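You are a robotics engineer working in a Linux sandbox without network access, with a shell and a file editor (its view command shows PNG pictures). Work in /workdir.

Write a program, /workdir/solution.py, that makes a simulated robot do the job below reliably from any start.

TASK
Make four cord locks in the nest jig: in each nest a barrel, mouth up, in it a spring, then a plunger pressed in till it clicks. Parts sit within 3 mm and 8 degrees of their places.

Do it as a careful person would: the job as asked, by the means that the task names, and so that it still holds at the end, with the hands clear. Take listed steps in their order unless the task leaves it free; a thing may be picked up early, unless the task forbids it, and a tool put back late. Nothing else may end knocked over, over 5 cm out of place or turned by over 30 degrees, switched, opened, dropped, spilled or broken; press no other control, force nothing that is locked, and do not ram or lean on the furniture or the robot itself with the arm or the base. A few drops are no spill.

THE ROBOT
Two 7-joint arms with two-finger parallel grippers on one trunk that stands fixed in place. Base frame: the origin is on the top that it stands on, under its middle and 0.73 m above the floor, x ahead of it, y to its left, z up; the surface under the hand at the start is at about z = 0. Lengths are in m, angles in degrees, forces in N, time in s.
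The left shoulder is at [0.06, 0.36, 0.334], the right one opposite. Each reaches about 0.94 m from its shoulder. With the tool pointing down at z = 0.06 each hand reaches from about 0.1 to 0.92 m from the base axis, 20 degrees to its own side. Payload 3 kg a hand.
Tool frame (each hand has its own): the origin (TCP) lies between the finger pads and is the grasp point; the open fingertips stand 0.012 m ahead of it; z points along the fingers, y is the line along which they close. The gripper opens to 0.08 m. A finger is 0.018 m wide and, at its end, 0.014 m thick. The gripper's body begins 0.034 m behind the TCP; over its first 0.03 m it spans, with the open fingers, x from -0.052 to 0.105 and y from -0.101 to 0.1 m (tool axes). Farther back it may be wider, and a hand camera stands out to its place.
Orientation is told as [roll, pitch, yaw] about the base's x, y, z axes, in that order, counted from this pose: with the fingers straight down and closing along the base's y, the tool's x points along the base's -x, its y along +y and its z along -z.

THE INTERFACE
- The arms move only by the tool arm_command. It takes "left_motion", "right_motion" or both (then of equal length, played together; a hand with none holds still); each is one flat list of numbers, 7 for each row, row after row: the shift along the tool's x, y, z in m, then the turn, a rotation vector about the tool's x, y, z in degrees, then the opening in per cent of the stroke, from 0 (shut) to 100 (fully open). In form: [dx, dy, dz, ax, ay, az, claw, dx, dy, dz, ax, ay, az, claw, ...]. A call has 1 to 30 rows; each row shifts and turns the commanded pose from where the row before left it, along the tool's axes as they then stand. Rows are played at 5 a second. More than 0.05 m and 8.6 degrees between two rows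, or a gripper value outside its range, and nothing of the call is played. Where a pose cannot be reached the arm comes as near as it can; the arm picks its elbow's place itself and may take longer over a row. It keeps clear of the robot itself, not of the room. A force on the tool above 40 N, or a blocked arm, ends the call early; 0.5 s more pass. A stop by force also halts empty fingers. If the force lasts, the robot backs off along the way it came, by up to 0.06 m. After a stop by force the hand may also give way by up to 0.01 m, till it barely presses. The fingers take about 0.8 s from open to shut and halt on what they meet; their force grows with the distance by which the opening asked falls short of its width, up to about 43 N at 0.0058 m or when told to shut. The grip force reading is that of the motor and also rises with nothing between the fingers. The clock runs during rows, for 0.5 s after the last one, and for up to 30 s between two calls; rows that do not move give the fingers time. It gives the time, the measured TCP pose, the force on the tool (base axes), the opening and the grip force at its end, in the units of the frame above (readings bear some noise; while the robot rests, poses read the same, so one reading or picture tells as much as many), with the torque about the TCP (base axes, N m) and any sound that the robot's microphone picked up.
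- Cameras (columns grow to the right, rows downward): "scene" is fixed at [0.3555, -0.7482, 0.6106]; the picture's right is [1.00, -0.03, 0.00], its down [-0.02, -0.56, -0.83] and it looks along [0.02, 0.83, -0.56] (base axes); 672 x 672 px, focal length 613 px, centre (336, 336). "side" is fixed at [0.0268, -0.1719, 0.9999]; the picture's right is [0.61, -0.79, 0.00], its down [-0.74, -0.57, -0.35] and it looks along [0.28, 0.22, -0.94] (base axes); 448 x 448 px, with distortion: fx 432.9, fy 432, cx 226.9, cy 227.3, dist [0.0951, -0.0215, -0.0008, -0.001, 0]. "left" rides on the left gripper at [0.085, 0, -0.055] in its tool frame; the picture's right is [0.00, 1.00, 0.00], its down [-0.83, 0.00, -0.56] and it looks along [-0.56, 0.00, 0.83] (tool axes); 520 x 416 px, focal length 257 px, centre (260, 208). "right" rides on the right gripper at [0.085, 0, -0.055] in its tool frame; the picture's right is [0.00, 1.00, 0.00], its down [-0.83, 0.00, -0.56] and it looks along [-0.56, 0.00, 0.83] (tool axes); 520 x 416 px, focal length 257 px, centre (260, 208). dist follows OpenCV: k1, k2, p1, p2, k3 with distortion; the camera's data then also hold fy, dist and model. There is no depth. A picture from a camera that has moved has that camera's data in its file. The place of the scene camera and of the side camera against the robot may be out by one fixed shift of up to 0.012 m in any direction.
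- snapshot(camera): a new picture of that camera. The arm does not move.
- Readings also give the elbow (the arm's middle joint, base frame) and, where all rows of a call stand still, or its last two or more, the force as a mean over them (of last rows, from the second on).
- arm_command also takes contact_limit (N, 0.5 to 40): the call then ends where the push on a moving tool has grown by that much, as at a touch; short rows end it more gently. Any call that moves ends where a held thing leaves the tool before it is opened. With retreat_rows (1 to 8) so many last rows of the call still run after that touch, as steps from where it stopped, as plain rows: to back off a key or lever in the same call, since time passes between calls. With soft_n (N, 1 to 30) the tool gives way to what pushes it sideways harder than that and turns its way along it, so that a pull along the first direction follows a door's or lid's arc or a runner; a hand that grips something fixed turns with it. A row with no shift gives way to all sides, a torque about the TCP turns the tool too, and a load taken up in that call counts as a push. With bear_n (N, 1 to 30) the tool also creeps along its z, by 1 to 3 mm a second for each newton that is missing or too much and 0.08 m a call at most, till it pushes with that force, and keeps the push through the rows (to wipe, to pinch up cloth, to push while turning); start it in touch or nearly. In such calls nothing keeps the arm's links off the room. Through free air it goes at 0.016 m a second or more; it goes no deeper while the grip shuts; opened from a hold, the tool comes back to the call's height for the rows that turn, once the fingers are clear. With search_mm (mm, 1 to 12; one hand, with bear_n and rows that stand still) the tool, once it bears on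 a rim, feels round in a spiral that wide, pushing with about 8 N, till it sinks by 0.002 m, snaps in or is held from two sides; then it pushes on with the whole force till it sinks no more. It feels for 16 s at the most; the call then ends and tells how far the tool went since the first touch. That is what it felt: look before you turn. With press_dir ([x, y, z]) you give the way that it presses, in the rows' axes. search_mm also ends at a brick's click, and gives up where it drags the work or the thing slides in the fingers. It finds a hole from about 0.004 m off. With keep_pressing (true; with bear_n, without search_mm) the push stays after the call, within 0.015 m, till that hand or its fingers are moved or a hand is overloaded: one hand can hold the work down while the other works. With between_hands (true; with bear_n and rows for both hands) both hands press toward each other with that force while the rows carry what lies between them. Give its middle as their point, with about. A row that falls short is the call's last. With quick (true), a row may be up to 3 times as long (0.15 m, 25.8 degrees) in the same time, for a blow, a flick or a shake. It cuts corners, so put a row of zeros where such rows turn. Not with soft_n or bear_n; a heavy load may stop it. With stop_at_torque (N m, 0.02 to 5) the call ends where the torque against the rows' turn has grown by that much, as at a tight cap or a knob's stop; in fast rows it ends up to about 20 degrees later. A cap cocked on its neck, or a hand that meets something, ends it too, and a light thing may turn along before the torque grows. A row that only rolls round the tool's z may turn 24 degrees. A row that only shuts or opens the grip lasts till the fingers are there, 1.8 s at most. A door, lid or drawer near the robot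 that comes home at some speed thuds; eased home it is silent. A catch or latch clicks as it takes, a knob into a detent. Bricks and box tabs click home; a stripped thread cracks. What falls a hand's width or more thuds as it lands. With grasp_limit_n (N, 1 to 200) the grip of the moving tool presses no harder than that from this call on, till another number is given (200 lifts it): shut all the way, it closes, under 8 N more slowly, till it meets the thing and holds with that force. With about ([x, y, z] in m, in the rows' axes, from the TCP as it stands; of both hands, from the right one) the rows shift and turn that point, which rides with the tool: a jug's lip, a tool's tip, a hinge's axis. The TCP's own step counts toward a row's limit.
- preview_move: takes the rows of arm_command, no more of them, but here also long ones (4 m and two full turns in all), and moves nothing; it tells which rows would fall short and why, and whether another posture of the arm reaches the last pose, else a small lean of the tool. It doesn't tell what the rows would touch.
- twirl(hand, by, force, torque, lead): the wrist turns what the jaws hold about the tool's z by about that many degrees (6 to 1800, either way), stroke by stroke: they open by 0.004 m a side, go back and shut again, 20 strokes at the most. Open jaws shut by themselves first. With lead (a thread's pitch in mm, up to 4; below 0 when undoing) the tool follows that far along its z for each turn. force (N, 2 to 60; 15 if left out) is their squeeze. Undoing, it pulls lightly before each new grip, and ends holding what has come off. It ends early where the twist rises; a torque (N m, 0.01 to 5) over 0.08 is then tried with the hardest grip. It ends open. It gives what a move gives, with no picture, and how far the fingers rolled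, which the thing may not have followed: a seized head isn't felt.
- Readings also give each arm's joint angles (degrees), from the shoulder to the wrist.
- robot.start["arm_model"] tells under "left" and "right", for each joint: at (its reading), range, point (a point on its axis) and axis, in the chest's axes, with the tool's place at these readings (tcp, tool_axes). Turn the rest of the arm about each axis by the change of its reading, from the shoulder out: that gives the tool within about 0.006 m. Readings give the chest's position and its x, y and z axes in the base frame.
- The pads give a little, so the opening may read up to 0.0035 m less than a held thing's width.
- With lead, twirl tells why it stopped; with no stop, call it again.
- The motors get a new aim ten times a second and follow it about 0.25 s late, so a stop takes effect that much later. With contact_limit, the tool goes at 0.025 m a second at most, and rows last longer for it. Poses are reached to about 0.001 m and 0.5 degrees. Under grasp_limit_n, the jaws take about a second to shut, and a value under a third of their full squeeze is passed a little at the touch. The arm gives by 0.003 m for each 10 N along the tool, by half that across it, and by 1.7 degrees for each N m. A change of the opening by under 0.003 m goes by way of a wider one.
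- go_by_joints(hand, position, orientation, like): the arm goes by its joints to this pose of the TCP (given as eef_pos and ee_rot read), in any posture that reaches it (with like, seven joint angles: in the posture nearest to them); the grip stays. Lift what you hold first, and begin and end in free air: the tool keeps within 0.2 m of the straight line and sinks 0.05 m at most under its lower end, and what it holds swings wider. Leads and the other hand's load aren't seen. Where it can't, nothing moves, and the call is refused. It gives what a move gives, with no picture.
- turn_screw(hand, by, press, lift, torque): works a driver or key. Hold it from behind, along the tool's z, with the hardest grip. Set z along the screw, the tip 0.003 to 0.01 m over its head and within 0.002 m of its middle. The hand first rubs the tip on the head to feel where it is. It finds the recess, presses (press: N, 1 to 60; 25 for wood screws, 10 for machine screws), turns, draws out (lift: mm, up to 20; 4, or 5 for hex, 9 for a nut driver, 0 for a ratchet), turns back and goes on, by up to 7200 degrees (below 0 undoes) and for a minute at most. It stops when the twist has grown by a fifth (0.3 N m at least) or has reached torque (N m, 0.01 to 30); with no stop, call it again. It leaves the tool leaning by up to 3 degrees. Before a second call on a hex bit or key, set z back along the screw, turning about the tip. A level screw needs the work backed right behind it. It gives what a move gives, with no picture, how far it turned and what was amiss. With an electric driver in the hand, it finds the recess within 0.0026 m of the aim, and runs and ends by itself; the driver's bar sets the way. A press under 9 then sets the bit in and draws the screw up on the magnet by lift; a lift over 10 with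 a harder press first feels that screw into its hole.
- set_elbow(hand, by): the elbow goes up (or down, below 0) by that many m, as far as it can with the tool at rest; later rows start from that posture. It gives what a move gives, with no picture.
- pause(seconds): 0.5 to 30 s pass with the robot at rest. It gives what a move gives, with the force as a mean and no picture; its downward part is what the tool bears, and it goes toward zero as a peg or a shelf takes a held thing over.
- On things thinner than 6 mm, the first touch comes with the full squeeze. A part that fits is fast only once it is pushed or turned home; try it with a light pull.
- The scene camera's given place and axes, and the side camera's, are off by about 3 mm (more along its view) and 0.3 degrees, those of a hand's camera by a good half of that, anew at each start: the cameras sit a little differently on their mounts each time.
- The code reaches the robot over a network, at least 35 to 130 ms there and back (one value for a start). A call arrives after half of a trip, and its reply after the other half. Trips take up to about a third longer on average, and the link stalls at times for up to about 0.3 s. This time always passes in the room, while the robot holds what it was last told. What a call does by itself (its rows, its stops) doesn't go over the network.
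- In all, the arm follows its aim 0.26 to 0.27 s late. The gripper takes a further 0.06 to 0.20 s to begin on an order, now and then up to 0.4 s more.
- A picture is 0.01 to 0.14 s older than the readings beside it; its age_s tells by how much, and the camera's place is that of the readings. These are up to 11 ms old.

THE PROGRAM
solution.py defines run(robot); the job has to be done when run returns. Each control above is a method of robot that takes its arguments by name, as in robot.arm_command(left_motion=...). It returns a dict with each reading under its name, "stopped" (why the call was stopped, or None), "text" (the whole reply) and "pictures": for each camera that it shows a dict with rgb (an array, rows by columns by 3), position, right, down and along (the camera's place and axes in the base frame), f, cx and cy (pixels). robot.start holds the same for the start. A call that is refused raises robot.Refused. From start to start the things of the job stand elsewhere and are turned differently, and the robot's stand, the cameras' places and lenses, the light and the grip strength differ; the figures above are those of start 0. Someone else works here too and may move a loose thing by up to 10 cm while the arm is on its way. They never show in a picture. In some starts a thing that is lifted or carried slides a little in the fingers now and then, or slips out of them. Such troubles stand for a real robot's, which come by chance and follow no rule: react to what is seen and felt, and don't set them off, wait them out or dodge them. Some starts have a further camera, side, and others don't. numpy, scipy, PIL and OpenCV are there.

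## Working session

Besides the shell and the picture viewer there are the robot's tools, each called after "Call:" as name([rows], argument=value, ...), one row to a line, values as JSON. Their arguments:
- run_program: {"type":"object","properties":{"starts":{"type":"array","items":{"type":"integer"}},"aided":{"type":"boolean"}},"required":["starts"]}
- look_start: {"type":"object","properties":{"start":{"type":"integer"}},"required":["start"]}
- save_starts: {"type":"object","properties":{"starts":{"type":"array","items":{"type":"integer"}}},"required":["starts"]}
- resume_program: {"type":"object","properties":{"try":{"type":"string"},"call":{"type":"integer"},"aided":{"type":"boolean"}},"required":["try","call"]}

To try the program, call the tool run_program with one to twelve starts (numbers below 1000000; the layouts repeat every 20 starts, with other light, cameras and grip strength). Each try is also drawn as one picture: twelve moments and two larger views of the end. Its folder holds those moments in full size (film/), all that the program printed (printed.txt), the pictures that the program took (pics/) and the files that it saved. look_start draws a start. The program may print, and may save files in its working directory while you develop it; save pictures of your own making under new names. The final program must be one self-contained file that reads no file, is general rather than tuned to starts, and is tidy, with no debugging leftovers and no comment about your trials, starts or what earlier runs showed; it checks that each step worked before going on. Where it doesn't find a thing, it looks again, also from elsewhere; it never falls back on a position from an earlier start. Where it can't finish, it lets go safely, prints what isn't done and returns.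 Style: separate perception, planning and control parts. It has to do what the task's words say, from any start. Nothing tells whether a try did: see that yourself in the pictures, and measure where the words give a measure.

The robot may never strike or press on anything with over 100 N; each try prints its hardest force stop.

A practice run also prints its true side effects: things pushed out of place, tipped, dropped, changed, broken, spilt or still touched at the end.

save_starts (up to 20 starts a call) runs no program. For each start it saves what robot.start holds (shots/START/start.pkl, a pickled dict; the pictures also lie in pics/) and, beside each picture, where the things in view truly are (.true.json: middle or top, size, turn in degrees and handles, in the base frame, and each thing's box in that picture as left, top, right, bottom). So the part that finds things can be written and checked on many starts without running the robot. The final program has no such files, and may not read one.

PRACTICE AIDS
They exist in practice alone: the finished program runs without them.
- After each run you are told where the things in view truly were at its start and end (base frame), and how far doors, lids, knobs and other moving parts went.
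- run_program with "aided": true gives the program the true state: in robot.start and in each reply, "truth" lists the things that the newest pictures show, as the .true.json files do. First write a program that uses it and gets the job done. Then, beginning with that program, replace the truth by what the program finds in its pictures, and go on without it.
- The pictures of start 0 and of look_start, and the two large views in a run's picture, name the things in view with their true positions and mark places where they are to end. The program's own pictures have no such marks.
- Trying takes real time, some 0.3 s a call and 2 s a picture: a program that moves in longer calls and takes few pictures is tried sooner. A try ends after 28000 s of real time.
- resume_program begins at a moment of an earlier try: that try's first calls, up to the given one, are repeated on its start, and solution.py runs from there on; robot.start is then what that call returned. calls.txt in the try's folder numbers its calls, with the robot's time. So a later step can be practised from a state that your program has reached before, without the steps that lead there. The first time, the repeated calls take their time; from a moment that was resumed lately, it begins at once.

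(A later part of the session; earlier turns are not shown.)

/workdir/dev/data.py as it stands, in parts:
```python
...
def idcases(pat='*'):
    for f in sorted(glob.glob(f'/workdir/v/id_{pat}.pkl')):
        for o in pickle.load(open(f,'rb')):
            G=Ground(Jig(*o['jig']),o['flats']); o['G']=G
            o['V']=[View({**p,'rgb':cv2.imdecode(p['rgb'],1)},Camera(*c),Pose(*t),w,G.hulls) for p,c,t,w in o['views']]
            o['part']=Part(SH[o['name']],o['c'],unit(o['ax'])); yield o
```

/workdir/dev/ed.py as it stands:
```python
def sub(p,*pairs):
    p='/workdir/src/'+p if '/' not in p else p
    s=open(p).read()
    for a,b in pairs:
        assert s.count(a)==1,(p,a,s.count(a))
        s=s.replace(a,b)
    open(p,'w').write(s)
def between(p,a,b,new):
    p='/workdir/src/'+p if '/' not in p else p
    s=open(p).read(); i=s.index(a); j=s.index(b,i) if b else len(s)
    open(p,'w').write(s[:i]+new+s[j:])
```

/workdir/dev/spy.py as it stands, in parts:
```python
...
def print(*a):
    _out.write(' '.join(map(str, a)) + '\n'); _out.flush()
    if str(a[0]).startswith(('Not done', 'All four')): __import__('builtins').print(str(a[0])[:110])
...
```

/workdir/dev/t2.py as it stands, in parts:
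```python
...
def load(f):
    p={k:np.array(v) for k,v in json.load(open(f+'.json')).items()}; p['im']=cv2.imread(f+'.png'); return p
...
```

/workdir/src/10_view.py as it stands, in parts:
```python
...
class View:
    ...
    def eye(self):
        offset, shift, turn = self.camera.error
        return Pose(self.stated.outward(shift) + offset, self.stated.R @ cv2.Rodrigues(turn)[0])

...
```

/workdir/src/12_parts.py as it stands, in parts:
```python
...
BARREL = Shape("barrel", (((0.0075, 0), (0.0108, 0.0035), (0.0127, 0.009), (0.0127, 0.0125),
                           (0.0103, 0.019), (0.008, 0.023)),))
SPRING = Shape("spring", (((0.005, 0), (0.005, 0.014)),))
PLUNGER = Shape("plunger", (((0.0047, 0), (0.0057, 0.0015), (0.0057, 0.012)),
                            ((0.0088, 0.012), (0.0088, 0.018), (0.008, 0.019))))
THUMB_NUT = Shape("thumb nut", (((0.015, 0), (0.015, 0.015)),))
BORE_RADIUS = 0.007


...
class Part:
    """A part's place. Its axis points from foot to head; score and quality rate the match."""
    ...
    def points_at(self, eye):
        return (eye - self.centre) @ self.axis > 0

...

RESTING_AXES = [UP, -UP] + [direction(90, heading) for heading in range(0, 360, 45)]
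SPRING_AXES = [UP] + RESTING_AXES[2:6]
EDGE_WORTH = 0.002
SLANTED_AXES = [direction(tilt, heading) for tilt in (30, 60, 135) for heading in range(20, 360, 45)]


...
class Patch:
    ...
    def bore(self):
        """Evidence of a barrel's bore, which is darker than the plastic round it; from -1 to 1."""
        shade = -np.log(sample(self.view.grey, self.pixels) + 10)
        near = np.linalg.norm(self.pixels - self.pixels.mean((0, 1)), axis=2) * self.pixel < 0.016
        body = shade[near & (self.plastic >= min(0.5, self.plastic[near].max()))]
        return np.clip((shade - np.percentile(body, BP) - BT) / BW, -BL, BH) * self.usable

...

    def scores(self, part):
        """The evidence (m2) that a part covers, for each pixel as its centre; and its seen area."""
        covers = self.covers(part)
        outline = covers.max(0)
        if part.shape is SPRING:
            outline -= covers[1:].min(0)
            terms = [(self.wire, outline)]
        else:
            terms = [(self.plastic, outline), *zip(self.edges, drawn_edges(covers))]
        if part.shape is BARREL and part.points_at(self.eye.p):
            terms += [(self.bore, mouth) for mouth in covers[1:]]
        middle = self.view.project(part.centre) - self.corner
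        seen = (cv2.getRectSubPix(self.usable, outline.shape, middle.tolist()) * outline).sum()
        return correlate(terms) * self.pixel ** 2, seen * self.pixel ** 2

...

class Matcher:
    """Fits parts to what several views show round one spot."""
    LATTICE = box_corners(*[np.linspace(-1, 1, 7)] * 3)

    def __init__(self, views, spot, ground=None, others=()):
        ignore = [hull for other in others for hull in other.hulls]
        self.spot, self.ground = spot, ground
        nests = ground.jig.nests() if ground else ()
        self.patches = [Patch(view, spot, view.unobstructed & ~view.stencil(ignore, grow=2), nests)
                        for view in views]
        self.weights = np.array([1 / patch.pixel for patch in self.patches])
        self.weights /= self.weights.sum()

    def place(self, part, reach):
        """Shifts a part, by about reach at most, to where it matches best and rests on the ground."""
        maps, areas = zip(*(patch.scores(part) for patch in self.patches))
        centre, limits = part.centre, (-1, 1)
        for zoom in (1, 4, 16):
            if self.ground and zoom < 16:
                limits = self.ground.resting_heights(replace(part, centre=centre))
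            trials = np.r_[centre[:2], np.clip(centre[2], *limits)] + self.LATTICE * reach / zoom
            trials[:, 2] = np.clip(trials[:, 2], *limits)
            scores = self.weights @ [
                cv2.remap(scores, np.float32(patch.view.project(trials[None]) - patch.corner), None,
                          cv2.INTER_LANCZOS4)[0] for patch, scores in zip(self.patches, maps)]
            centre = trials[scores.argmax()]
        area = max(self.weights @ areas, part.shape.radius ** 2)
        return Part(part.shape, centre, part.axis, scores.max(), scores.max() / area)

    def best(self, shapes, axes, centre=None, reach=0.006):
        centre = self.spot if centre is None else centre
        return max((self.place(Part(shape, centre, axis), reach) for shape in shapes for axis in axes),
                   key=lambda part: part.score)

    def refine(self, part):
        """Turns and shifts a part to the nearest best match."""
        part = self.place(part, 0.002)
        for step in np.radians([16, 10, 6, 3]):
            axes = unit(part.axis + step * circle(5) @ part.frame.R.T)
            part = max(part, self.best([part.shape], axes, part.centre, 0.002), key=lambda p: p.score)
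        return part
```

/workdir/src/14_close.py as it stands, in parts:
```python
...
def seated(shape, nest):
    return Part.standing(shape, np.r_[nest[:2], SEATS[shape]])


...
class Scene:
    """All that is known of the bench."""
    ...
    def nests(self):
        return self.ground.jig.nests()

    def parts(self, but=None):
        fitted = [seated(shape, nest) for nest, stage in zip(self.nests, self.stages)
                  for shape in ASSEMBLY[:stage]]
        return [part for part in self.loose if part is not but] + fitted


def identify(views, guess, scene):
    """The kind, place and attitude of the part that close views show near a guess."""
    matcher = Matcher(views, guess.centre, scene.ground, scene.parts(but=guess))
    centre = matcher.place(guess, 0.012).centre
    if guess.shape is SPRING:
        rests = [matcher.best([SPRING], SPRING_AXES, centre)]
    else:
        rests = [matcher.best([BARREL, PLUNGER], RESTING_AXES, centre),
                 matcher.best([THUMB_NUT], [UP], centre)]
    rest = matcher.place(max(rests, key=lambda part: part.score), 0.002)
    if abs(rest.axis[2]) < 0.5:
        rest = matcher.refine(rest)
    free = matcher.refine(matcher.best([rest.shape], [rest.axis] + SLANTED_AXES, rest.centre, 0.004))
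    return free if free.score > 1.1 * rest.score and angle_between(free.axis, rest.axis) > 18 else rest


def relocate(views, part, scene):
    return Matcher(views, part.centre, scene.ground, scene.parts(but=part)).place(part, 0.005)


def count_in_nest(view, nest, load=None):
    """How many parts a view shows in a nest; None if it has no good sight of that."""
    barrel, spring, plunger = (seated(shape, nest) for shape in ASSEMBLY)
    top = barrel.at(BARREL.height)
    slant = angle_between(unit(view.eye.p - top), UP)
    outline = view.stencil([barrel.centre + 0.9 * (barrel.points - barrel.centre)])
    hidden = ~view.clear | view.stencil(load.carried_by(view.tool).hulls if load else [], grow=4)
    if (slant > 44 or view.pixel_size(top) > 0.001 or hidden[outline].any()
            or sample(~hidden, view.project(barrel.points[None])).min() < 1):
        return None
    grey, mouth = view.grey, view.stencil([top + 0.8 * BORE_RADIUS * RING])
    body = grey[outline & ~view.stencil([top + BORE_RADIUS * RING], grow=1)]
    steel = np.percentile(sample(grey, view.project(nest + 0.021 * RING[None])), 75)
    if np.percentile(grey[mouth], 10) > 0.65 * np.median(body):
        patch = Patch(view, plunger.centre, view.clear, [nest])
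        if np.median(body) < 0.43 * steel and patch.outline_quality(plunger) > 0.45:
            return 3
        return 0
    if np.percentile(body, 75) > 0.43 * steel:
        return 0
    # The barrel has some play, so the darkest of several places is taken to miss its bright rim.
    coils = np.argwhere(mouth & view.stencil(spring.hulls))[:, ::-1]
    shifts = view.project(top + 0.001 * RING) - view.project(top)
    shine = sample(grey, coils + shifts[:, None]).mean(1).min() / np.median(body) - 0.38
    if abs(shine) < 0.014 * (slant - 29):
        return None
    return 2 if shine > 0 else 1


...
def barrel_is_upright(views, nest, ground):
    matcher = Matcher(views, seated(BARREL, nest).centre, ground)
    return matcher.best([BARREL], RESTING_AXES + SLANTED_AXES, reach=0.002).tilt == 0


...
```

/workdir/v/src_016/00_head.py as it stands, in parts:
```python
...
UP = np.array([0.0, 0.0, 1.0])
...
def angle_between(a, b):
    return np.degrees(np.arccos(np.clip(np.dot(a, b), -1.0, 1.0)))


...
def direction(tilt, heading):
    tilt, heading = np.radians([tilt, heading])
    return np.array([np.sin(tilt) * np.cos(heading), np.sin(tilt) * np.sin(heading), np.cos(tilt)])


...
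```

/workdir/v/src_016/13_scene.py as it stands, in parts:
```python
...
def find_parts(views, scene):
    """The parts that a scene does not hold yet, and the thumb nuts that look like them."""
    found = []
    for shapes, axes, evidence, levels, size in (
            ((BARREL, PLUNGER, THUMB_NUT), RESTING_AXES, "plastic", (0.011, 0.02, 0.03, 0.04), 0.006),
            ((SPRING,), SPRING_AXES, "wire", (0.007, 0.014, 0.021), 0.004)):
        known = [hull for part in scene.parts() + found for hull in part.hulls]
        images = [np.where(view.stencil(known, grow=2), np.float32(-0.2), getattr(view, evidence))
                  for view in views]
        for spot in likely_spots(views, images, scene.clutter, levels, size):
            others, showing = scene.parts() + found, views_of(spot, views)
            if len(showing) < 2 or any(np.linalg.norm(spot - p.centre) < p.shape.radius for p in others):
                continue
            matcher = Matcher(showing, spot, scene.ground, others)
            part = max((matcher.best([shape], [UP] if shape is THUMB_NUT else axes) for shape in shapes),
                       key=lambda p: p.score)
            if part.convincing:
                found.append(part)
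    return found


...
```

```bash
cd /workdir && cat dev/data.py && cat dev/t72.py dev/t53.py dev/mkid.py && ls v/*.pkl | head -80 && ls runs | tail -50 | tr '\n' ' '; df -h . | tail -1
```

```text
import pickle,glob,sys,time,json
sys.path.insert(0,'/workdir/dev'); from mont import mont
exec(''.join(open(f).read() for f in sorted(glob.glob('/workdir/src/*.py'))))
np.set_printoptions(suppress=True,precision=4,linewidth=200)
def shots(run):
    out=[]
    with open(f'/workdir/runs/{run}/shots.pkl','rb') as f:
        while True:
            try: s=pickle.load(f)
            except EOFError: break
            s['pic']['rgb']=cv2.imdecode(s['pic']['rgb'],1); h=s['side']
            s['tool']=Pose.from_reading(s['last'][h+'_eef_pos'],s['last'][h+'_ee_rot']); s['width']=s['last'][h+'_gripper_width']
            out.append(s)
    return out
SURV=['006_start2']+['007_start%d'%s for s in (5,12,13,14,17,18,19)]
def truthJ(run): return np.array([float(x) for x in [l for l in open(f'/workdir/runs/{run}/out.txt') if l.startswith('J ')][0][3:-2].split()])
def things(S):
    T={}
    for s in S:
        for t in s['truth'] or []:
            n=t['name'].replace(' coils','')
            T.setdefault((n,*t['centre'][:2]),t)
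    return T
def survey(run):
    S=shots(run); cams={h:Camera() for h in ('left','right')}
    V=[View(s['pic'],cams[s['side']],s['tool'],s['width']) for s in S]
    sv=V[2:8]+V[17:23]; learn_bench_colour(sv)
    J=truthJ(run); jig,m=calibrate([V[o+i] for i in (1,2,3,6) for o in (8,23)],Jig(J[0],J[1],0))
    V=[View(s['pic'],cams[s['side']],s['tool'],s['width']) for s in S]
    return S,V,jig
def crop(im,v,c,half=0.025,size=150):
    p=v.project(np.array(c,float)); k=2*half/size/(v.eye.inward(c)[2]/v.focal)
    M=np.float32([[k,0,p[0]-k*size/2],[0,k,p[1]-k*size/2]])
    return cv2.warpAffine(im,M,(size,size),flags=cv2.INTER_CUBIC|cv2.WARP_INVERSE_MAP)
def gam(rgb,g=.6): return (255*(rgb[...,::-1]/255.)**g).astype(np.uint8)
def heat(a,lo,hi): return cv2.cvtColor(np.clip((np.nan_to_num(a)-lo)/(hi-lo)*255,0,255).astype(np.uint8),cv2.COLOR_GRAY2BGR)
def true_parts(T):
    out=[]
    for t in T:
        n=t['name']; c=np.array(t['centre'],float)
        if 'ball barrel' in n: out.append((BARREL,c,t))
        elif 'big plunger' in n: out.append((PLUNGER,c,t))
        elif n=='short steel spring': out.append((SPRING,c+[0,0,.0036],t))
        elif n=='short steel spring coils': out.append((SPRING,c-[0,0,.0035],t))
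        elif 'black thumb nut' in n: out.append((THUMB_NUT,c,t))
    res=[]
    for o in out:
        if not any(o[0] is r[0] and np.linalg.norm(o[1]-r[1])<.009 for r in res): res.append(o)
    return res
def overlay(v,c,parts,half=.022,size=250,im=None,cols=((0,255,0),(0,0,255),(255,0,0),(0,255,255))):
    p=v.project(np.array(c,float)); k=2*half/size/(v.eye.inward(c)[2]/v.focal)
    out=gam(crop(v.picture["rgb"],v,c,half,size)).copy() if im is None else im
    for j,part in enumerate(parts):
        for h in part.hulls:
            q=((v.project(h)-p)/k+size/2)*16
            cv2.polylines(out,[cv2.convexHull(q.round().astype(np.int32))],True,cols[j%len(cols)],1,cv2.LINE_AA,4)
    return out
SURV2=['008_start%d'%s for s in (100,102,104,105,109,111,113,114,117,118)]
def survey2(run):
    S=shots(run); cams={h:Camera() for h in ('left','right')}
    V=[View(s['pic'],cams[s['side']],s['tool'],s['width']) for s in S]
    for c in cams.values(): learn_bench_colour(c,V[:18])
    J=truthJ(run); jig,m=calibrate(V[18:26],Jig(J[0],J[1],0))
    G=Ground(jig,find_flats(V[:18]))
    V=[View(s['pic'],cams[s['side']],s['tool'],s['width'],G.hulls) for s in S]
    return S,V,G
SH={s.name:s for s in (BARREL,SPRING,PLUNGER,THUMB_NUT)}
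def world(run):
    d=pickle.load(open(f'/workdir/v/w_{run}.pkl','rb')); G=Ground(Jig(*d['jig']),d['flats'])
    F=[Part(SH[n],c,a) for n,c,a in d['F']]
    st=pickle.load(open(f'/workdir/runs/{run}/start.pkl','rb'))
    chest=Pose(np.array(st['chest position']),np.array(st['chest axes']).T)
    K={h:Kinematics(st['arm_model'][h],chest) for h in ('left','right')}
    return G,F,Space(G,d['H']),K
import ast,re
def episodes(run):
    """parse a job run: returns shots, views, list of dict(shape, held, shots, jig, ground, locks)"""
    S=shots(run); V=[None]*len(S); eps=[]; cur=None; cams={h:Camera() for h in ('left','right')}; G=None; locks=[0]*4
    for l in open(f'/workdir/runs/{run}/out.txt'):
        if l.startswith('JIG'):
            j,c,f=ast.literal_eval(l[4:]); cams={h:Camera(np.array(e),np.array(b),g) for h,(e,b,g) in zip(('right','left'),c)}
            G=Ground(Jig(*j[:3]),{k:np.array(v) for k,v in f.items()})
        elif m:=re.match(r'   \. \d+ shot (\d+)',l):
            k=int(m[1])
            if k>=len(S): break
            s=S[k]; V[k]=View(s['pic'],cams[s['side']],s['tool'],s['width'],G.hulls if G else ()); s['G']=G; s['locks']=list(locks)
            if cur is not None:
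                if cur['released']: cur['after']=k; cur=None
                else: cur['shots'].append(k)
        elif l.startswith('HELD'):
            n=l.split()[1]; a=re.findall(r'\[[^\]]*\]',l)
            cur=dict(held=Part(SH[n],np.array(ast.literal_eval(a[0])),np.array(ast.literal_eval(a[1]))),shots=[],released=False,G=G,after=None); eps.append(cur)
        elif l.startswith('RELEASE') and cur: cur['released']=True
        elif l.startswith('SETBACK') or 'slipped out' in l: cur=None
        elif l.startswith('LOCKS'): locks=ast.literal_eval(l[6:])
    return S,V,eps
R12=[r.split('/')[-1] for r in sorted(glob.glob('/workdir/runs/012_*'))]
def world2(run,k):
    d=pickle.load(open(f'/workdir/runs/{run}/world{k}.pkl','rb')); G=Ground(Jig(*d['jig']),d['flats'])
    F=[Part(SH[n],c,a,1,1) for n,c,a in d['F']]
    st=pickle.load(open(f'/workdir/runs/{run}/start.pkl','rb'))
    chest=Pose(np.array(st['chest position']),np.array(st['chest axes']).T)
    K={h:Kinematics(st['arm_model'][h],chest) for h in ('left','right')}
    return G,F,d['H'],K
def hmap(H,F=(),pts=None,sc=1.5):
    im=cv2.applyColorMap(np.uint8(np.clip(H/.28,0,1)*255),cv2.COLORMAP_TURBO); im[H==0]=255
    im=cv2.resize(im,None,fx=sc,fy=sc,interpolation=cv2.INTER_NEAREST)
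    px=lambda p:(int((p[1]-BENCH_Y[0])/CELL*sc),int((p[0]-BENCH_X[0])/CELL*sc))
    for f in F: cv2.circle(im,px(f.centre),int(f.shape.radius/CELL*sc),(0,0,0),1)
    if pts is not None:
        for p in pts: cv2.circle(im,px(p),1,(255,0,255),-1)
    return im
def surveys(run):
    """list of (views of the survey, ground, stages) with calibrated cameras"""
    S=shots(run); out=[]; ks=[]; 
    lines=open(f'/workdir/runs/{run}/out.txt').read().split('\n')
    for i,l in enumerate(lines):
        if m:=re.match(r'   \. \d+ shot (\d+)',l):
            k=int(m[1])
            if k>=len(S): break
            if S[k]['side']=='right' and np.linalg.norm(S[k]['tool'].p-[.54,-.44,.34])<.004: ks=[]
            ks.append(k)
        elif l.startswith('JIG'):
            j,c,f=ast.literal_eval(l[4:]); cams={h:Camera(np.array(e),np.array(b),g) for h,(e,b,g) in zip(('right','left'),c)}
            G=Ground(Jig(*j[:3]),{k:np.array(v) for k,v in f.items()})
            st=ast.literal_eval(next((x for x in lines[i:i+40] if x.startswith('LOCKS')),'LOCKS [0,0,0,0]')[6:])
            out.append(([View(S[k]['pic'],cams[S[k]['side']],S[k]['tool'],S[k]['width'],G.hulls) for k in ks],G,st,[S[k] for k in ks]))
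    return out
R13=[r.split('/')[-1] for r in sorted(glob.glob('/workdir/runs/013_*'))]
def P(p): return '%s %s %s tilt %.0f q %.2f' % (p.shape.name, p.centre.round(4).tolist(), p.axis.round(2).tolist(), p.tilt, p.quality)
def nestviews(part=0,of=1):
    for f in sorted(glob.glob('/workdir/v/nest_*.pkl'))[part::of]:
        for o in pickle.load(open(f,'rb')):
            v=View({**o['pic'],'rgb':cv2.imdecode(o['pic']['rgb'],1)},Camera(*o['cam']),Pose(*o['tool']),o['w'])
            for n,st in o['nests']: yield f[16:-4],o['k'],v,n,st,o['held'] and Part(SH[o['held'][0]],*o['held'][1:])
class FakeArm:
    def __init__(s,k,side):
        s.kinematics=k; s.side=side; s.trail=[park_stance(k)]; s.mishaps=Mishaps(); s.width=.03; s.parked=True
    stance=property(lambda s:s.trail[-1]); posture=property(lambda s:s.trail[-1].posture)
def planner(run,loose=None,stages=(0,0,0,0)):
    G,F,sp,K=world(run); H=pickle.load(open(f'/workdir/v/w_{run}.pkl','rb'))['H']
    return Planner(Scene(G,H,F,list(stages)),[FakeArm(K[h],h) for h in ('right','left')])
def try_part(pl,f,nest=3):
    t=time.time()
    for a in pl.arms: del a.trail[1:]
    a,vp=pl.viewpoints(pl.arms,f.centre,2,34,(),VIEW_DISTANCES); rv=vp and pl.route(a,vp[0].hover)
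    r=pl.transfer(f,nest)
    if not r: return 99,'%s %s %.0f NONE v%d %.0fs'%(f.shape.name[0],f.centre[:2].round(3),f.tilt,len(vp),time.time()-t)
    a,T=r; r1=pl.route(a,T.pick.hover); a.trail+=r1 or [T.pick.hover]; r2=pl.route(a,T.put.hover)
    bad=not(r1 and r2 and rv and len(vp)==2)
    return T.cost+50*bad+10*(T.goal.nest is None and not f.tilt),'%s %s %.0f %s c%.1f l%d/%d x%.0f h%.2f nest %s r%s,%s v%d,%s %.0fs'%(f.shape.name[0],f.centre[:2].round(3),f.tilt,a.side[0],T.cost,T.grip.lean,round(T.put.pose.roll_pitch_yaw()[1]),T.grip.pad_x*1e3,T.pick.hover.pose.p[2],T.goal.nest,r1 and len(r1),r2 and len(r2),len(vp),rv and len(rv),time.time()-t)
W13=R13+['012_start100','012_start103','012_start106','012_start107','012_start108']
R15=[r.split('/')[-1] for r in sorted(glob.glob('/workdir/runs/015_*'))]
def idcases(pat='*'):
    for f in sorted(glob.glob(f'/workdir/v/id_{pat}.pkl')):
        for o in pickle.load(open(f,'rb')):
            G=Ground(Jig(*o['jig']),o['flats']); o['G']=G
            o['V']=[View({**p,'rgb':cv2.imdecode(p['rgb'],1)},Camera(*c),Pose(*t),w,G.hulls) for p,c,t,w in o['views']]
            o['part']=Part(SH[o['name']],o['c'],unit(o['ax'])); yield o
from data import *
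for run in sys.argv[1:]:
    V,G,st,S=surveys(run)[0]
    sc=Scene(G,None,[],[0]*4); sc.clutter=map_clutter(V[:18],[]); F=find_parts(V[:26],sc); sc.loose=F
    print(run,[sum(f.shape is s for f in F) for s in SH.values()],[round(Matcher(V[18:26:2],n,G).best([BARREL,PLUNGER],RESTING_AXES).quality,2) for n in G.jig.nests()])
    for f in F:
        if min(apart(f.centre,n) for n in sc.nests)<.02:
            print(P(f)); _,W,_=episodes(run); print(P(identify(W[26:30],f,sc)))
from data import *
import collections
C=collections.Counter()
for run,k,v,n,st,load in nestviews(int(sys.argv[1]),2):
    c=count_in_nest(v,n,load); C[st,c]+=1
    if c not in (None,st): print(run,k,st,c,round(angle_between(unit(v.eye.p-n),UP)),end='; ')
print(sorted(C.items(),key=str))
"""collects examine episodes with their truth -> v/id_RUN.pkl"""
from data import *
for run in sys.argv[1:]:
    S,V,eps=episodes(run); L=open(f'/workdir/runs/{run}/out.txt').read().split('\n'); out=[]
    for l in L:
        if m:=re.match(r'   \. \d+ shot (\d+)',l): k=int(m[1])
        if l.startswith('identify'):
            n=int(l.split()[1]); a=re.findall(r'\[[^\]]*\]',l); c,ax=(np.array(ast.literal_eval(x)) for x in a[:2]); name=l.split()[2].replace('thumb','thumb nut')
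            T=true_parts(sum((S[j]['truth'] for j in range(k,k-n,-1)),[])); t=min(T,key=lambda t:np.linalg.norm(t[1]-c),default=None)
            if t is None or np.linalg.norm(t[1]-c)>.02 : continue
            if out and out[-1]['k']>k-n: out.pop()
            out.append(dict(run=run,k=k,name=name,c=c,ax=ax,q=float(l.split()[-1]),true=t[2],tname=t[0].name,locks=S[k]['locks'],jig=(S[k]['G'].jig.x,S[k]['G'].jig.y,S[k]['G'].jig.yaw),flats=S[k]['G'].flats,
              views=[({**v.picture,'rgb':cv2.imencode('.png',v.picture['rgb'])[1]},(v.camera.error,v.camera.bench_hue,v.camera.bench_grey),(v.reading.p,v.reading.R),v.opening) for v in V[k-n+1:k+1]]))
    pickle.dump(out,open(f'/workdir/v/id_{run}.pkl','wb'))
    print(run[-3:],' '.join('%d:%s%d/%s%s'%(o['k'],o['name'][0],angle_between(o['ax'],UP),o['tname'][0],o['true'].get('tilt')) for o in out if o['true'].get('tilt')))
v/after.pkl
v/id_016_start116.pkl
v/id_016_start125.pkl
v/id_016_start127.pkl
v/id_016_start131.pkl
v/id_016_start134.pkl
v/id_016_start137.pkl
v/id_016_start138.pkl
v/id_016_start143.pkl
v/id_017_start104.pkl
v/id_017_start109.pkl
v/id_017_start115.pkl
v/id_017_start119.pkl
v/id_017_start121.pkl
v/id_017_start150.pkl
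v/mouth0.pkl
v/mouth1.pkl
v/nest_012_start100.pkl
v/nest_012_start102.pkl
v/nest_012_start103.pkl
v/nest_012_start105.pkl
v/nest_012_start106.pkl
v/nest_012_start107.pkl
v/nest_012_start108.pkl
v/nest_012_start111.pkl
v/nest_012_start117.pkl
v/nest_012_start118.pkl
v/nest_013_start102.pkl
v/nest_013_start104.pkl
v/nest_013_start105.pkl
v/nest_013_start109.pkl
v/nest_013_start111.pkl
v/nest_013_start114.pkl
v/nest_013_start117.pkl
v/nest_013_start118.pkl
v/nest_015_start102.pkl
v/nest_015_start104.pkl
v/nest_015_start109.pkl
v/nest_015_start117.pkl
v/nest_015_start120.pkl
v/nest_015_start121.pkl
v/nest_015_start123.pkl
v/nest_015_start126.pkl
v/nest_015_start128.pkl
v/nest_015_start130.pkl
v/nest_015_start132.pkl
v/nest_015_start133.pkl
v/nest_016_start115.pkl
v/nest_016_start116.pkl
v/nest_016_start119.pkl
v/nest_016_start122.pkl
v/nest_016_start125.pkl
v/nest_016_start127.pkl
v/nest_016_start131.pkl
v/nest_016_start134.pkl
v/nest_016_start138.pkl
v/nest_016_start143.pkl
v/nest_016_start150.pkl
v/s137.pkl
v/w_008_start100.pkl
v/w_008_start102.pkl
v/w_008_start104.pkl
v/w_008_start105.pkl
v/w_008_start109.pkl
v/w_008_start111.pkl
v/w_008_start113.pkl
v/w_008_start114.pkl
v/w_008_start117.pkl
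v/w_008_start118.pkl
v/w_012_start100.pkl
v/w_012_start103.pkl
v/w_012_start106.pkl
v/w_012_start107.pkl
v/w_012_start108.pkl
v/w_013_start102.pkl
v/w_013_start104.pkl
v/w_013_start105.pkl
v/w_013_start109.pkl
v/w_013_start111.pkl
v/w_013_start114.pkl
011_start103 012_start100 012_start102 012_start103 012_start105 012_start106 012_start107 012_start108 012_start111 012_start117 012_start118 013_start102 013_start104 013_start105 013_start109 013_start111 013_start114 013_start117 013_start118 014_start107 015_start102 015_start104 015_start109 015_start117 015_start120 015_start121 015_start123 015_start126 015_start128 015_start130 015_start132 015_start133 016_start115 016_start116 016_start119 016_start122 016_start125 016_start127 016_start131 016_start134 016_start137 016_start138 016_start143 016_start150 017_start104 017_start109 017_start115 017_start119 017_start121 017_start150 /dev/vda        252G  8.4G   73G  11% /
```

```bash
cd /workdir && cat dev/spy.py dev/story.sh dev/sum.sh dev/ed.py
```

```text
# ---- development wrapper ----
import pickle as _pk, time as _tm
_out = open('out.txt', 'w')
def print(*a):
    _out.write(' '.join(map(str, a)) + '\n'); _out.flush()
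    if str(a[0]).startswith(('Not done', 'All four')): __import__('builtins').print(str(a[0])[:110])
class _Spy:
    def __init__(s, robot):
        s._r = robot; s.Refused = robot.Refused; s.start = robot.start; s.n = 0; s.last = robot.start
        s.f = open('shots.pkl', 'wb'); s.truth = robot.start.get('truth'); s.k = 0
        _pk.dump({k: v for k, v in robot.start.items() if k != 'pictures'}, open('start.pkl', 'wb'))
    def __getattr__(s, name):
        def call(**k):
            try:
                r = getattr(s._r, name)(**k)
            except s.Refused as e:
                print('   .', name, 'REFUSED', str(e)[:200], {a: np.round(b, 3).tolist() for a, b in k.items() if a in ('position', 'orientation', 'like')}); raise
            s.n += 1
            if name == 'snapshot':
                c = k['camera']; s.truth = r.get('truth')
                p = dict(r['pictures'][c]); p['rgb'] = cv2.imencode('.png', p['rgb'])[1]
                _pk.dump(dict(n=s.n, side=c, pic=p, truth=r.get('truth'), last={a: b for a, b in s.last.items() if a.startswith(('left_', 'right_'))}), s.f); s.f.flush()
                print('   .', s.n, 'shot', s.k, c); s.k += 1
            elif 'time' in r:
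                s.last = r
                h = k.get('hand') or ('left' if 'left_motion' in k else 'right')
                m = np.reshape(k.get(h + '_motion', [0] * 7), (-1, 7))
                extra = [l[:150] for l in r['text'].split('\n') if not l.startswith(('time', 'left_', 'right_', 'chest', 'head', 'left joints', 'right joints'))]
                what = 'J %s' % np.round(np.array(r[h + '_joint angles']) - k['like']).astype(int) if name == 'go_by_joints' else '%d x %s' % (len(m), (m[:, :3].sum(0) * 1000).round(1))
                print('   .', s.n, 't%.0f' % r['time'], h[0], what, {a: b for a, b in k.items() if a in ('contact_limit', 'grasp_limit_n', 'bear_n', 'search_mm')} or '', '->', np.round(np.array(r[h + '_eef_pos']) * 1000, 1).tolist(), r[h + '_ee_rot'], 'F', r[h + '_wrist_force'], 'w', round(r[h + '_gripper_width'] * 1000, 1), extra or '')
            return r
        return call
def _wrap(owner, name, after):
    f = getattr(owner, name) if owner else globals()[name]
    def g(*a, **k):
        r = f(*a, **k); after(r, *a); return r
    if owner: setattr(owner, name, g)
    else: globals()[name] = g
def _P(p): return '%s %s %s tilt %.0f q %.2f' % (p.shape.name, p.centre.round(4).tolist(), p.axis.round(3).tolist(), p.tilt, p.quality)
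def _adopt(r, job, ground, views, loose):
    if not loose: return
    jig = ground.jig
    print('JIG', [[float(x) for x in (jig.x, jig.y, jig.yaw, 0)], [[a.camera.error.tolist(), [float(x) for x in a.camera.bench_hue], float(a.camera.bench_grey)] for a in job.arms], {k: v.tolist() for k, v in ground.flats.items()}])
    for p in loose: print('found', _P(p))
    print('LOCKS', [min(3, int(x)) for x in job.stages])
    _pk.dump(dict(jig=(jig.x, jig.y, jig.yaw), flats=ground.flats, H=job.scene.clutter, F=[(f.shape.name, f.centre, f.axis) for f in job.scene.parts()]), open('world%d.pkl' % job.surveys, 'wb'))
_wrap(Job, 'adopt', _adopt)
_wrap(None, 'calibrate', lambda r, *a: print('misfit', round(r[1], 3)))
_wrap(None, 'identify', lambda r, v, *a: print('identify', len(v), _P(r)))
_wrap(None, 'relocate', lambda r, v, p, *a: print('relocate', len(v), ((r.centre - p.centre) * 1000).round(1), round(r.quality, 2)))
_wrap(None, 'sag', lambda r, v, l: print('sag', l.shape.name, round(r * 1000, 1)))
_wrap(None, 'count_in_nest', lambda r, v, n, l=None: print('   count', r, n[:2].round(3), 'load' if l else ''))
_wrap(Job, 'confirm', lambda r, job, *a: print('LOCKS', [min(3, int(x)) for x in job.stages]))
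_wrap(Planner, 'transfer', lambda r, s, p, n: print('plan', r and (r[0].side, 'lean', r[1].grip.lean, r[1].grip.pad_x, 'put', r[1].put.pose.roll_pitch_yaw().round().tolist(), r[1].goal.spot.round(3).tolist(), r[1].goal.nest, round(float(r[1].cost), 1))))
_retreat, _let = Arm.retreat, Arm.let_go
def _r2(arm):
    if arm.load is not None and getattr(arm, '_told', None) is not arm.load:
        arm._told = h = arm.load; print('HELD', h.shape.name, h.centre.round(5).tolist(), h.axis.round(4).tolist())
    _retreat(arm)
def _l2(arm): print('RELEASE' if arm.width > .005 else 'EMPTY'); _let(arm)
Arm.retreat, Arm.let_go = _r2, _l2
_run = run
def run(robot):
    np.set_printoptions(suppress=True, precision=4, linewidth=200)
    t = _tm.time(); c = _tm.process_time()
    try:
        _run(_Spy(robot))
    except Exception:
        import traceback; print(traceback.format_exc()); raise
    print('real', round(_tm.time() - t), 'cpu', round(_tm.process_time() - c))
#!/bin/bash
# story.sh RUN [from-pattern] [lines]
sed -n "/${2:-ARRANGED}/,\$p" /workdir/runs/$1/out.txt | awk '/shot/{k=$4} /^(identify|plan|Setback|Mess|LAID|NOT LAID|ARRANGED)/{print k, $0} /^LOCKS/{if($0!=p)print k,$0; p=$0}' | sed "s/identify/id/; s/, /,/g; s/'//g; s/Setback://; s/\(0\.[0-9][0-9][0-9]\)[0-9]/\1/g; s/\([[,-]\)0\./\1./g" | cut -c1-100 | head -${3:-30}
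#!/bin/bash
for d in /workdir/runs/$1_*; do echo "== $(basename $d) $(grep -c '^JIG' $d/out.txt) surveys; $(tail -2 $d/out.txt | cut -c1-90 | tr '\n' ' ') refused $(grep -c REFUSED $d/out.txt)"; grep '^Setback' $d/out.txt | cut -c10-${2:-100} | uniq -c | sed 's/^ */  /' | head -${3:-8}; done

def sub(p,*pairs):
    p='/workdir/src/'+p if '/' not in p else p
    s=open(p).read()
    for a,b in pairs:
        assert s.count(a)==1,(p,a,s.count(a))
        s=s.replace(a,b)
    open(p,'w').write(s)
def between(p,a,b,new):
    p='/workdir/src/'+p if '/' not in p else p
    s=open(p).read(); i=s.index(a); j=s.index(b,i) if b else len(s)
    open(p,'w').write(s[:i]+new+s[j:])
```

```bash
cd /workdir && cat > /tmp/e.py <<'E'
import sys; sys.path.insert(0,'/workdir/dev')
from ed import *
sub('12_parts.py',("which is darker than the plastic round it; from -1 to 1.","which is darker than the plastic round it."),
("np.percentile(body, BP) - BT) / BW, -BL, BH)","np.percentile(body, 40) - 0.1) / 0.1, -1, 2)"),
("RESTING_AXES = [UP, -UP] + [direction(90, heading) for heading in range(0, 360, 45)]\nSPRING_AXES = [UP] + RESTING_AXES[2:6]\nEDGE_WORTH = 0.002\nSLANTED_AXES = [direction(tilt, heading) for tilt in (30, 60, 135) for heading in range(20, 360, 45)]\n",
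"LYING_AXES = [direction(90, heading) for heading in range(0, 360, 45)]\nSLANTED_AXES = [direction(tilt, heading) for tilt in (30, 60, 135) for heading in range(20, 360, 45)]\nRESTING_AXES = [UP, -UP] + LYING_AXES\nSPRING_AXES = [UP] + LYING_AXES[:4]\nEDGE_WORTH = 0.002\n"))
sub('14_close.py',("""    free = matcher.refine(matcher.best([rest.shape], [rest.axis] + SLANTED_AXES, rest.centre, 0.004))
    return free if free.score > 1.1 * rest.score and angle_between(free.axis, rest.axis) > 18 else rest
""","""    free = matcher.refine(matcher.best([rest.shape], LYING_AXES + SLANTED_AXES, rest.centre, 0.004))
    # A barrel is round enough to rest in any attitude; the other parts seldom lean.
    better = free.score > rest.score * (1.0 if rest.shape is BARREL else 1.1)
    return free if better and angle_between(free.axis, rest.axis) > 18 else rest
"""))
E
python3 /tmp/e.py; cat > dev/t75.py <<'E'
"""identify on all collected cases, with the first two views and with all"""
from data import *
part=int(sys.argv[1]); out=[]
for i,o in enumerate(idcases()):
    if i%2!=part: continue
    t=o['true']; tilt=t.get('tilt',0)
    if tilt==0 and o['tname']!='barrel' and i%8>1: continue
    g=o['part']; sc=Scene(o['G'],None,[g],[min(3,l) for l in o['locks']])
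    a=identify(o['V'][:2],g,sc); b=identify(o['V'],g,sc) if len(o['V'])>2 else None
    out.append((o['run'],o['k'],o['tname'],tilt,(a.shape.name,a.tilt,a.quality),b and (b.shape.name,b.tilt,b.quality)))
pickle.dump(out,open(f'/workdir/v/t75_{part}.pk','wb'))
E
cd dev; time (python3 t75.py 0 & python3 t75.py 1; wait)
cat > t75b.py <<'E'
import pickle,numpy as np
R=sum((pickle.load(open(f'/workdir/v/t75_{p}.pk','rb')) for p in (0,1)),[])
for n in ('barrel','spring','plunger'):
    U=[r for r in R if r[2]==n and r[3]==0]
    print(n,'upright',len(U),'q',np.percentile([r[4][2] for r in U],[0,5,25,50,100]).round(2),[(r[0][-3:],r[1],r[4][0],round(r[4][1]),r[5] and round(r[5][1])) for r in U if r[4][1] or r[4][0]!=n])
    print(' '.join('%s/%d T%d: %s%d %.2f'%(r[0][-3:],r[1],r[3],r[4][0][0],r[4][1],r[4][2])+(' > %s%d %.2f;'%(r[5][0][0],r[5][1],r[5][2]) if r[5] else ';') for r in sorted(R,key=lambda r:r[3]) if r[2]==n and r[3]))
E
python3 t75b.py
```

```text
barrel upright 43 q [0.99 1.08 2.04 2.16 2.58] [('115', 130, 'barrel', 69, 94), ('121', 142, 'barrel', 97, 107), ('104', 131, 'barrel', 70, 72), ('109', 163, 'barrel', 94, 99), ('119', 105, 'barrel', 95, 95), ('150', 183, 'barrel', 90, 96)]
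119/98 T49: b68 1.60 > b69 1.39; 119/264 T49: b61 1.31 > b47 1.40; 121/135 T49: b49 1.74 > b50 1.62; 119/444 T59: b64 2.01; 119/578 T59: b64 2.18; 115/137 T59: b59 1.42 > b60 1.53; 119/353 T59: b64 2.09; 119/400 T59: b64 2.19; 119/487 T59: b64 2.14; 119/535 T59: b64 1.99; 104/138 T62: b58 1.63 > b60 1.47; 119/112 T62: b60 2.06 > b62 1.73; 119/283 T62: b59 1.63 > b64 1.62; 109/177 T62: b60 2.14 > b62 1.74; 115/504 T62: b69 1.85 > b61 1.86; 121/149 T62: b58 1.54 > b180 1.51; 119/171 T64: b61 1.43 > b60 1.42; 119/297 T64: b63 1.69 > b63 1.64; 104/145 T64: b66 1.60 > b66 1.51; 104/165 T64: b62 1.72 > b67 1.72; 119/217 T64: b60 1.40 > b63 1.25; 119/276 T64: b60 1.88 > b79 1.51; 119/290 T64: b65 1.65 > b180 1.50; 121/209 T64: b62 1.98 > b63 1.71; 104/74 T90: b62 1.65 > b89 1.59; 104/152 T90: b58 1.62 > b180 1.44; 109/108 T90: b90 1.68 > b87 1.71; 115/144 T90: b27 1.52 > b90 1.56; 121/156 T90: b44 1.76 > b90 1.54; 150/136 T90: b57 1.36 > b87 1.33; 150/190 T90: b57 1.39 > b87 1.33; 150/284 T90: b90 1.26 > b87 1.32; 150/307 T90: b90 1.57 > b91 1.59; 115/73 T90: b62 1.67 > b90 1.70; 119/125 T90: b86 1.82 > b88 1.59; 150/237 T90: b59 1.41 > b84 1.36; 150/291 T90: b29 1.61 > b88 1.71; 104/360 T101: b80 1.50; 119/399 T101: b97 1.51 > t0 1.03; 119/533 T101: b87 1.51 > t0 1.01; 109/170 T117: b61 1.70 > b65 1.56; 109/101 T117: b66 1.34 > b63 1.20; 109/235 T180: b58 1.19 > b180 1.09; 109/292 T180: b180 1.66; 109/412 T180: b58 1.73; 109/512 T180: b180 1.27 > b66 1.15; 109/574 T180: b59 1.28 > b180 1.15; 109/638 T180: b180 1.21 > b180 1.20; 115/202 T180: b180 1.27 > b180 1.17; 115/515 T180: b180 1.77; 115/598 T180: b180 1.22 > b180 1.22; 109/250 T180: b180 1.64; 109/354 T180: b180 1.70; 109/465 T180: b180 1.27 > b180 1.24; 109/521 T180: b180 1.70; 109/585 T180: b180 1.69; 115/149 T180: b180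 1.71; 115/552 T180: b180 1.20 > b180 1.22; 115/644 T180: b180 1.25 > b180 1.24;
spring upright 9 q [0.4  0.43 0.55 0.72 0.86] []
131/127 T180: s0 0.79;
plunger upright 9 q [1.11 1.16 1.52 1.68 1.85] [('134', 147, 'barrel', 64, None)]
137/29 T30: b137 0.83 > b89 0.71; 125/138 T72: p73 1.63 > p73 1.61; 127/169 T72: p68 1.64 > p73 1.67; 134/125 T72: p77 1.64 > p74 1.68; 138/100 T90: p85 1.60 > p85 1.67; 134/118 T180: p180 1.87 > p180 1.76; 125/131 T180: p180 2.47 > p180 1.95;
real	1m37.270s
user	3m0.817s
sys	0m0.772s
```

```bash
cd /workdir/dev && cat t73.py; python3 - <<'E'
from data import *
for o in idcases('016_start13[47]'):
    if o['k'] in (147,29): print(o['run'],o['k'],o['true'],o['locks'],o['c'],o['name'],o['q'],len(o['V']))
E
```

```text
from data import *
want=[tuple(x.split(':')) for x in sys.argv[1:]]; rows=[]
for o in idcases():
    if (o['run'][-3:],str(o['k'])) in want:
        print(o['run'][-3:],o['k'],o['c'],o['ax'],o['q'],o['true']['centre'],o['true']['tilt'],o['true']['yaw'])
        r=[overlay(v,o['c'],[],half=.02,size=130) for v in o['V']]; rows.append(np.hstack(r+[r[0]*0]*(4-len(r))))
rows+=[rows[0]*0]*(len(rows)%2)
cv2.imwrite('/workdir/v/a.png',np.hstack([np.vstack(rows[:len(rows)//2]),np.vstack(rows[len(rows)//2:])]))
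016_start134 147 {'name': 'big plunger', 'centre': [0.06, -0.072, 0.01], 'size': [0.018, 0.018, 0.019], 'yaw': -10.0, 'tilt': 0, 'foot_top_z': [0.0, 0.019]} [3, 3, 3, 2] [ 0.0614 -0.0723  0.0095] plunger 1.71 1
016_start137 29 {'name': 'big plunger', 'centre': [0.309, -0.031, 0.019], 'size': [0.018, 0.018, 0.019], 'yaw': -60.0, 'tilt': 30, 'foot_top_z': [0.005, 0.032]} [0, 0, 0, 0] [ 0.3087 -0.0308  0.0186] plunger 0.96 4
```

```bash
cd /workdir && cat > /tmp/e.py <<'E'
import sys; sys.path.insert(0,'/workdir/dev')
from ed import *
sub('12_parts.py',("    def scores(self, part):","    def scores(self, part, by_bore):"),
("        if part.shape is BARREL and part.points_at(self.eye.p):","        if by_bore and part.points_at(self.eye.p):"),
('''    """Fits parts to what several views show round one spot."""
''','''    """Fits parts to what several views show round one spot.

    by_bore is for a part that is known to be a barrel: its dark bore then tells its attitude.
    """
'''),
("ground=None, others=()):\n","ground, others=(), by_bore=False):\n"),
("self.spot, self.ground = spot, ground\n        nests = ground.jig.nests() if ground else ()\n","self.spot, self.ground, self.by_bore = spot, ground, by_bore\n        nests = ground.jig.nests()\n"),
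("patch.scores(part) for","patch.scores(part, self.by_bore) for"),
("        centre, limits = part.centre, (-1, 1)\n","        centre = part.centre\n"),
("if self.ground and zoom < 16:","if zoom < 16:"))
between('14_close.py',"def identify(","def count_in_nest(",'''def identify(views, guess, scene):
    """The kind, place and attitude of the part that close views show near a guess."""
    matcher = Matcher(views, guess.centre, scene.ground, scene.parts(but=guess))
    centre = matcher.place(guess, 0.012).centre
    rest = matcher.best_at_rest([SPRING] if guess.shape is SPRING else BLACK_SHAPES, centre)
    if rest.shape is BARREL:
        matcher = Matcher(views, rest.centre, scene.ground, scene.parts(but=guess), by_bore=True)
        rest = matcher.best_at_rest([BARREL])
    rest = matcher.refine(rest) if abs(rest.axis[2]) < 0.5 else matcher.place(rest, 0.002)
    free = matcher.refine(matcher.best(rest.shape, LYING_AXES + SLANTED_AXES, rest.centre, 0.004))
    # A barrel is round enough to rest in any attitude; the other parts seldom lean.
    better = free.score > rest.score * (1.0 if rest.shape is BARREL else 1.1)
    return free if better and angle_between(free.axis, rest.axis) > 18 else rest


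def relocate(views, part, scene):
    return Matcher(views, part.centre, scene.ground, scene.parts(but=part)).place(part, 0.005)


''')
sub('14_close.py',("""    matcher = Matcher(views, seated(BARREL, nest).centre, ground)
    return matcher.best([BARREL], RESTING_AXES + SLANTED_AXES, reach=0.002).tilt == 0""","""    matcher = Matcher(views, seated(BARREL, nest).centre, ground, by_bore=True)
    return matcher.best(BARREL, RESTING_AXES[BARREL] + SLANTED_AXES, reach=0.002).tilt == 0"""))
sub('12_parts.py',("""RESTING_AXES = [UP, -UP] + LYING_AXES
SPRING_AXES = [UP] + LYING_AXES[:4]
""","""RESTING_AXES = {BARREL: [UP, -UP, *LYING_AXES], PLUNGER: [UP, -UP, *LYING_AXES],
                SPRING: [UP, *LYING_AXES[:4]], THUMB_NUT: [UP]}
"""),
("BORE_RADIUS = 0.007\n","BLACK_SHAPES = (BARREL, PLUNGER, THUMB_NUT)\nBORE_RADIUS = 0.007\n"),
("""    def best(self, shapes, axes, centre=None, reach=0.006):
        centre = self.spot if centre is None else centre
        return max((self.place(Part(shape, centre, axis), reach) for shape in shapes for axis in axes),
                   key=lambda part: part.score)
""","""    def best(self, shape, axes, centre=None, reach=0.006):
        centre = self.spot if centre is None else centre
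        return best_match(self.place(Part(shape, centre, axis), reach) for axis in axes)

    def best_at_rest(self, shapes, centre=None):
        return best_match(self.best(shape, RESTING_AXES[shape], centre) for shape in shapes)
"""),
("part = max(part, self.best([part.shape], axes, part.centre, 0.002), key=lambda p: p.score)","part = best_match([part, self.best(part.shape, axes, part.centre, 0.002)])"),
("class Matcher:\n","def best_match(parts):\n    return max(parts, key=lambda part: part.score)\n\n\nclass Matcher:\n"))
sub('13_scene.py',("""    for shapes, axes, evidence, levels, size in (
            ((BARREL, PLUNGER, THUMB_NUT), RESTING_AXES, "plastic", (0.011, 0.02, 0.03, 0.04), 0.006),
            ((SPRING,), SPRING_AXES, "wire", (0.007, 0.014, 0.021), 0.004)):
""","""    for shapes, evidence, levels, size in ((BLACK_SHAPES, "plastic", (0.011, 0.02, 0.03, 0.04), 0.006),
                                           ([SPRING], "wire", (0.007, 0.014, 0.021), 0.004)):
"""),
("""            matcher = Matcher(showing, spot, scene.ground, others)
            part = max((matcher.best([shape], [UP] if shape is THUMB_NUT else axes) for shape in shapes),
                       key=lambda p: p.score)
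""","""            part = Matcher(showing, spot, scene.ground, others).best_at_rest(shapes)
"""))
E
python3 /tmp/e.py; cd dev; time (python3 t75.py 0 & python3 t75.py 1; wait); python3 t75b.py
```

```text
barrel upright 43 q [0.67 0.77 2.05 2.16 2.57] [('115', 130, 'thumb nut', 0, 94), ('121', 142, 'barrel', 97, 107), ('104', 131, 'barrel', 70, 72), ('109', 163, 'thumb nut', 31, 99), ('119', 105, 'thumb nut', 32, 95), ('150', 183, 'barrel', 90, 93)]
119/98 T49: b68 1.59 > b69 1.39; 119/264 T49: b61 1.31 > b47 1.40; 121/135 T49: b49 1.74 > b50 1.62; 119/444 T59: b64 2.00; 119/578 T59: b64 2.18; 115/137 T59: b59 1.41 > b60 1.53; 119/353 T59: b64 2.09; 119/400 T59: b64 2.19; 119/487 T59: b64 2.13; 119/535 T59: b64 1.99; 104/138 T62: b58 1.63 > b69 1.31; 119/112 T62: b60 2.05 > b62 1.73; 119/283 T62: b59 1.63 > b64 1.62; 109/177 T62: b60 2.14 > b62 1.74; 115/504 T62: b69 1.84 > b61 1.85; 121/149 T62: b58 1.54 > b180 1.51; 119/171 T64: b61 1.42 > b60 1.41; 119/297 T64: b63 1.69 > b63 1.64; 104/145 T64: b66 1.60 > b66 1.51; 104/165 T64: b62 1.72 > b67 1.72; 119/217 T64: b60 1.40 > b63 1.25; 119/276 T64: b60 1.88 > b79 1.51; 119/290 T64: b65 1.65 > b180 1.50; 121/209 T64: b62 1.98 > b63 1.71; 104/74 T90: b62 1.65 > b89 1.59; 104/152 T90: b58 1.62 > b180 1.44; 109/108 T90: b90 1.68 > b87 1.71; 115/144 T90: b27 1.52 > b90 1.56; 121/156 T90: b44 1.76 > b90 1.54; 150/136 T90: b57 1.36 > b87 1.33; 150/190 T90: b57 1.39 > b87 1.33; 150/284 T90: b90 1.26 > b87 1.32; 150/307 T90: b90 1.57 > b91 1.59; 115/73 T90: b62 1.67 > b90 1.70; 119/125 T90: b86 1.82 > b88 1.59; 150/237 T90: b58 1.41 > b84 1.36; 150/291 T90: b29 1.61 > b90 1.70; 104/360 T101: b80 1.50; 119/399 T101: t0 0.99 > t0 1.03; 119/533 T101: t0 0.98 > t0 1.01; 109/170 T117: b61 1.70 > b65 1.56; 109/101 T117: b66 1.34 > b63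 1.20; 109/235 T180: b58 1.19 > b180 1.09; 109/292 T180: b180 1.66; 109/412 T180: b58 1.73; 109/512 T180: b180 1.27 > b66 1.15; 109/574 T180: b59 1.27 > b180 1.15; 109/638 T180: b180 1.21 > b180 1.20; 115/202 T180: b58 1.23 > b180 1.17; 115/515 T180: b180 1.77; 115/598 T180: b180 1.22 > b180 1.22; 109/250 T180: b180 1.64; 109/354 T180: b180 1.70; 109/465 T180: b180 1.27 > b180 1.24; 109/521 T180: b180 1.70; 109/585 T180: b180 1.69; 115/149 T180: b180 1.71; 115/552 T180: b180 1.20 > b180 1.22; 115/644 T180: b180 1.25 > b180 1.24;
spring upright 9 q [0.4  0.43 0.55 0.72 0.86] []
131/127 T180: s0 0.79;
plunger upright 9 q [1.24 1.35 1.67 1.68 1.85] []
137/29 T30: b137 0.84 > b89 0.71; 125/138 T72: p73 1.63 > p73 1.61; 127/169 T72: p68 1.64 > p73 1.67; 134/125 T72: p77 1.64 > p74 1.68; 138/100 T90: p85 1.60 > p85 1.67; 134/118 T180: p180 1.87 > p180 1.76; 125/131 T180: p180 2.47 > p180 1.95;
real	1m36.370s
user	3m3.799s
sys	0m0.774s
```

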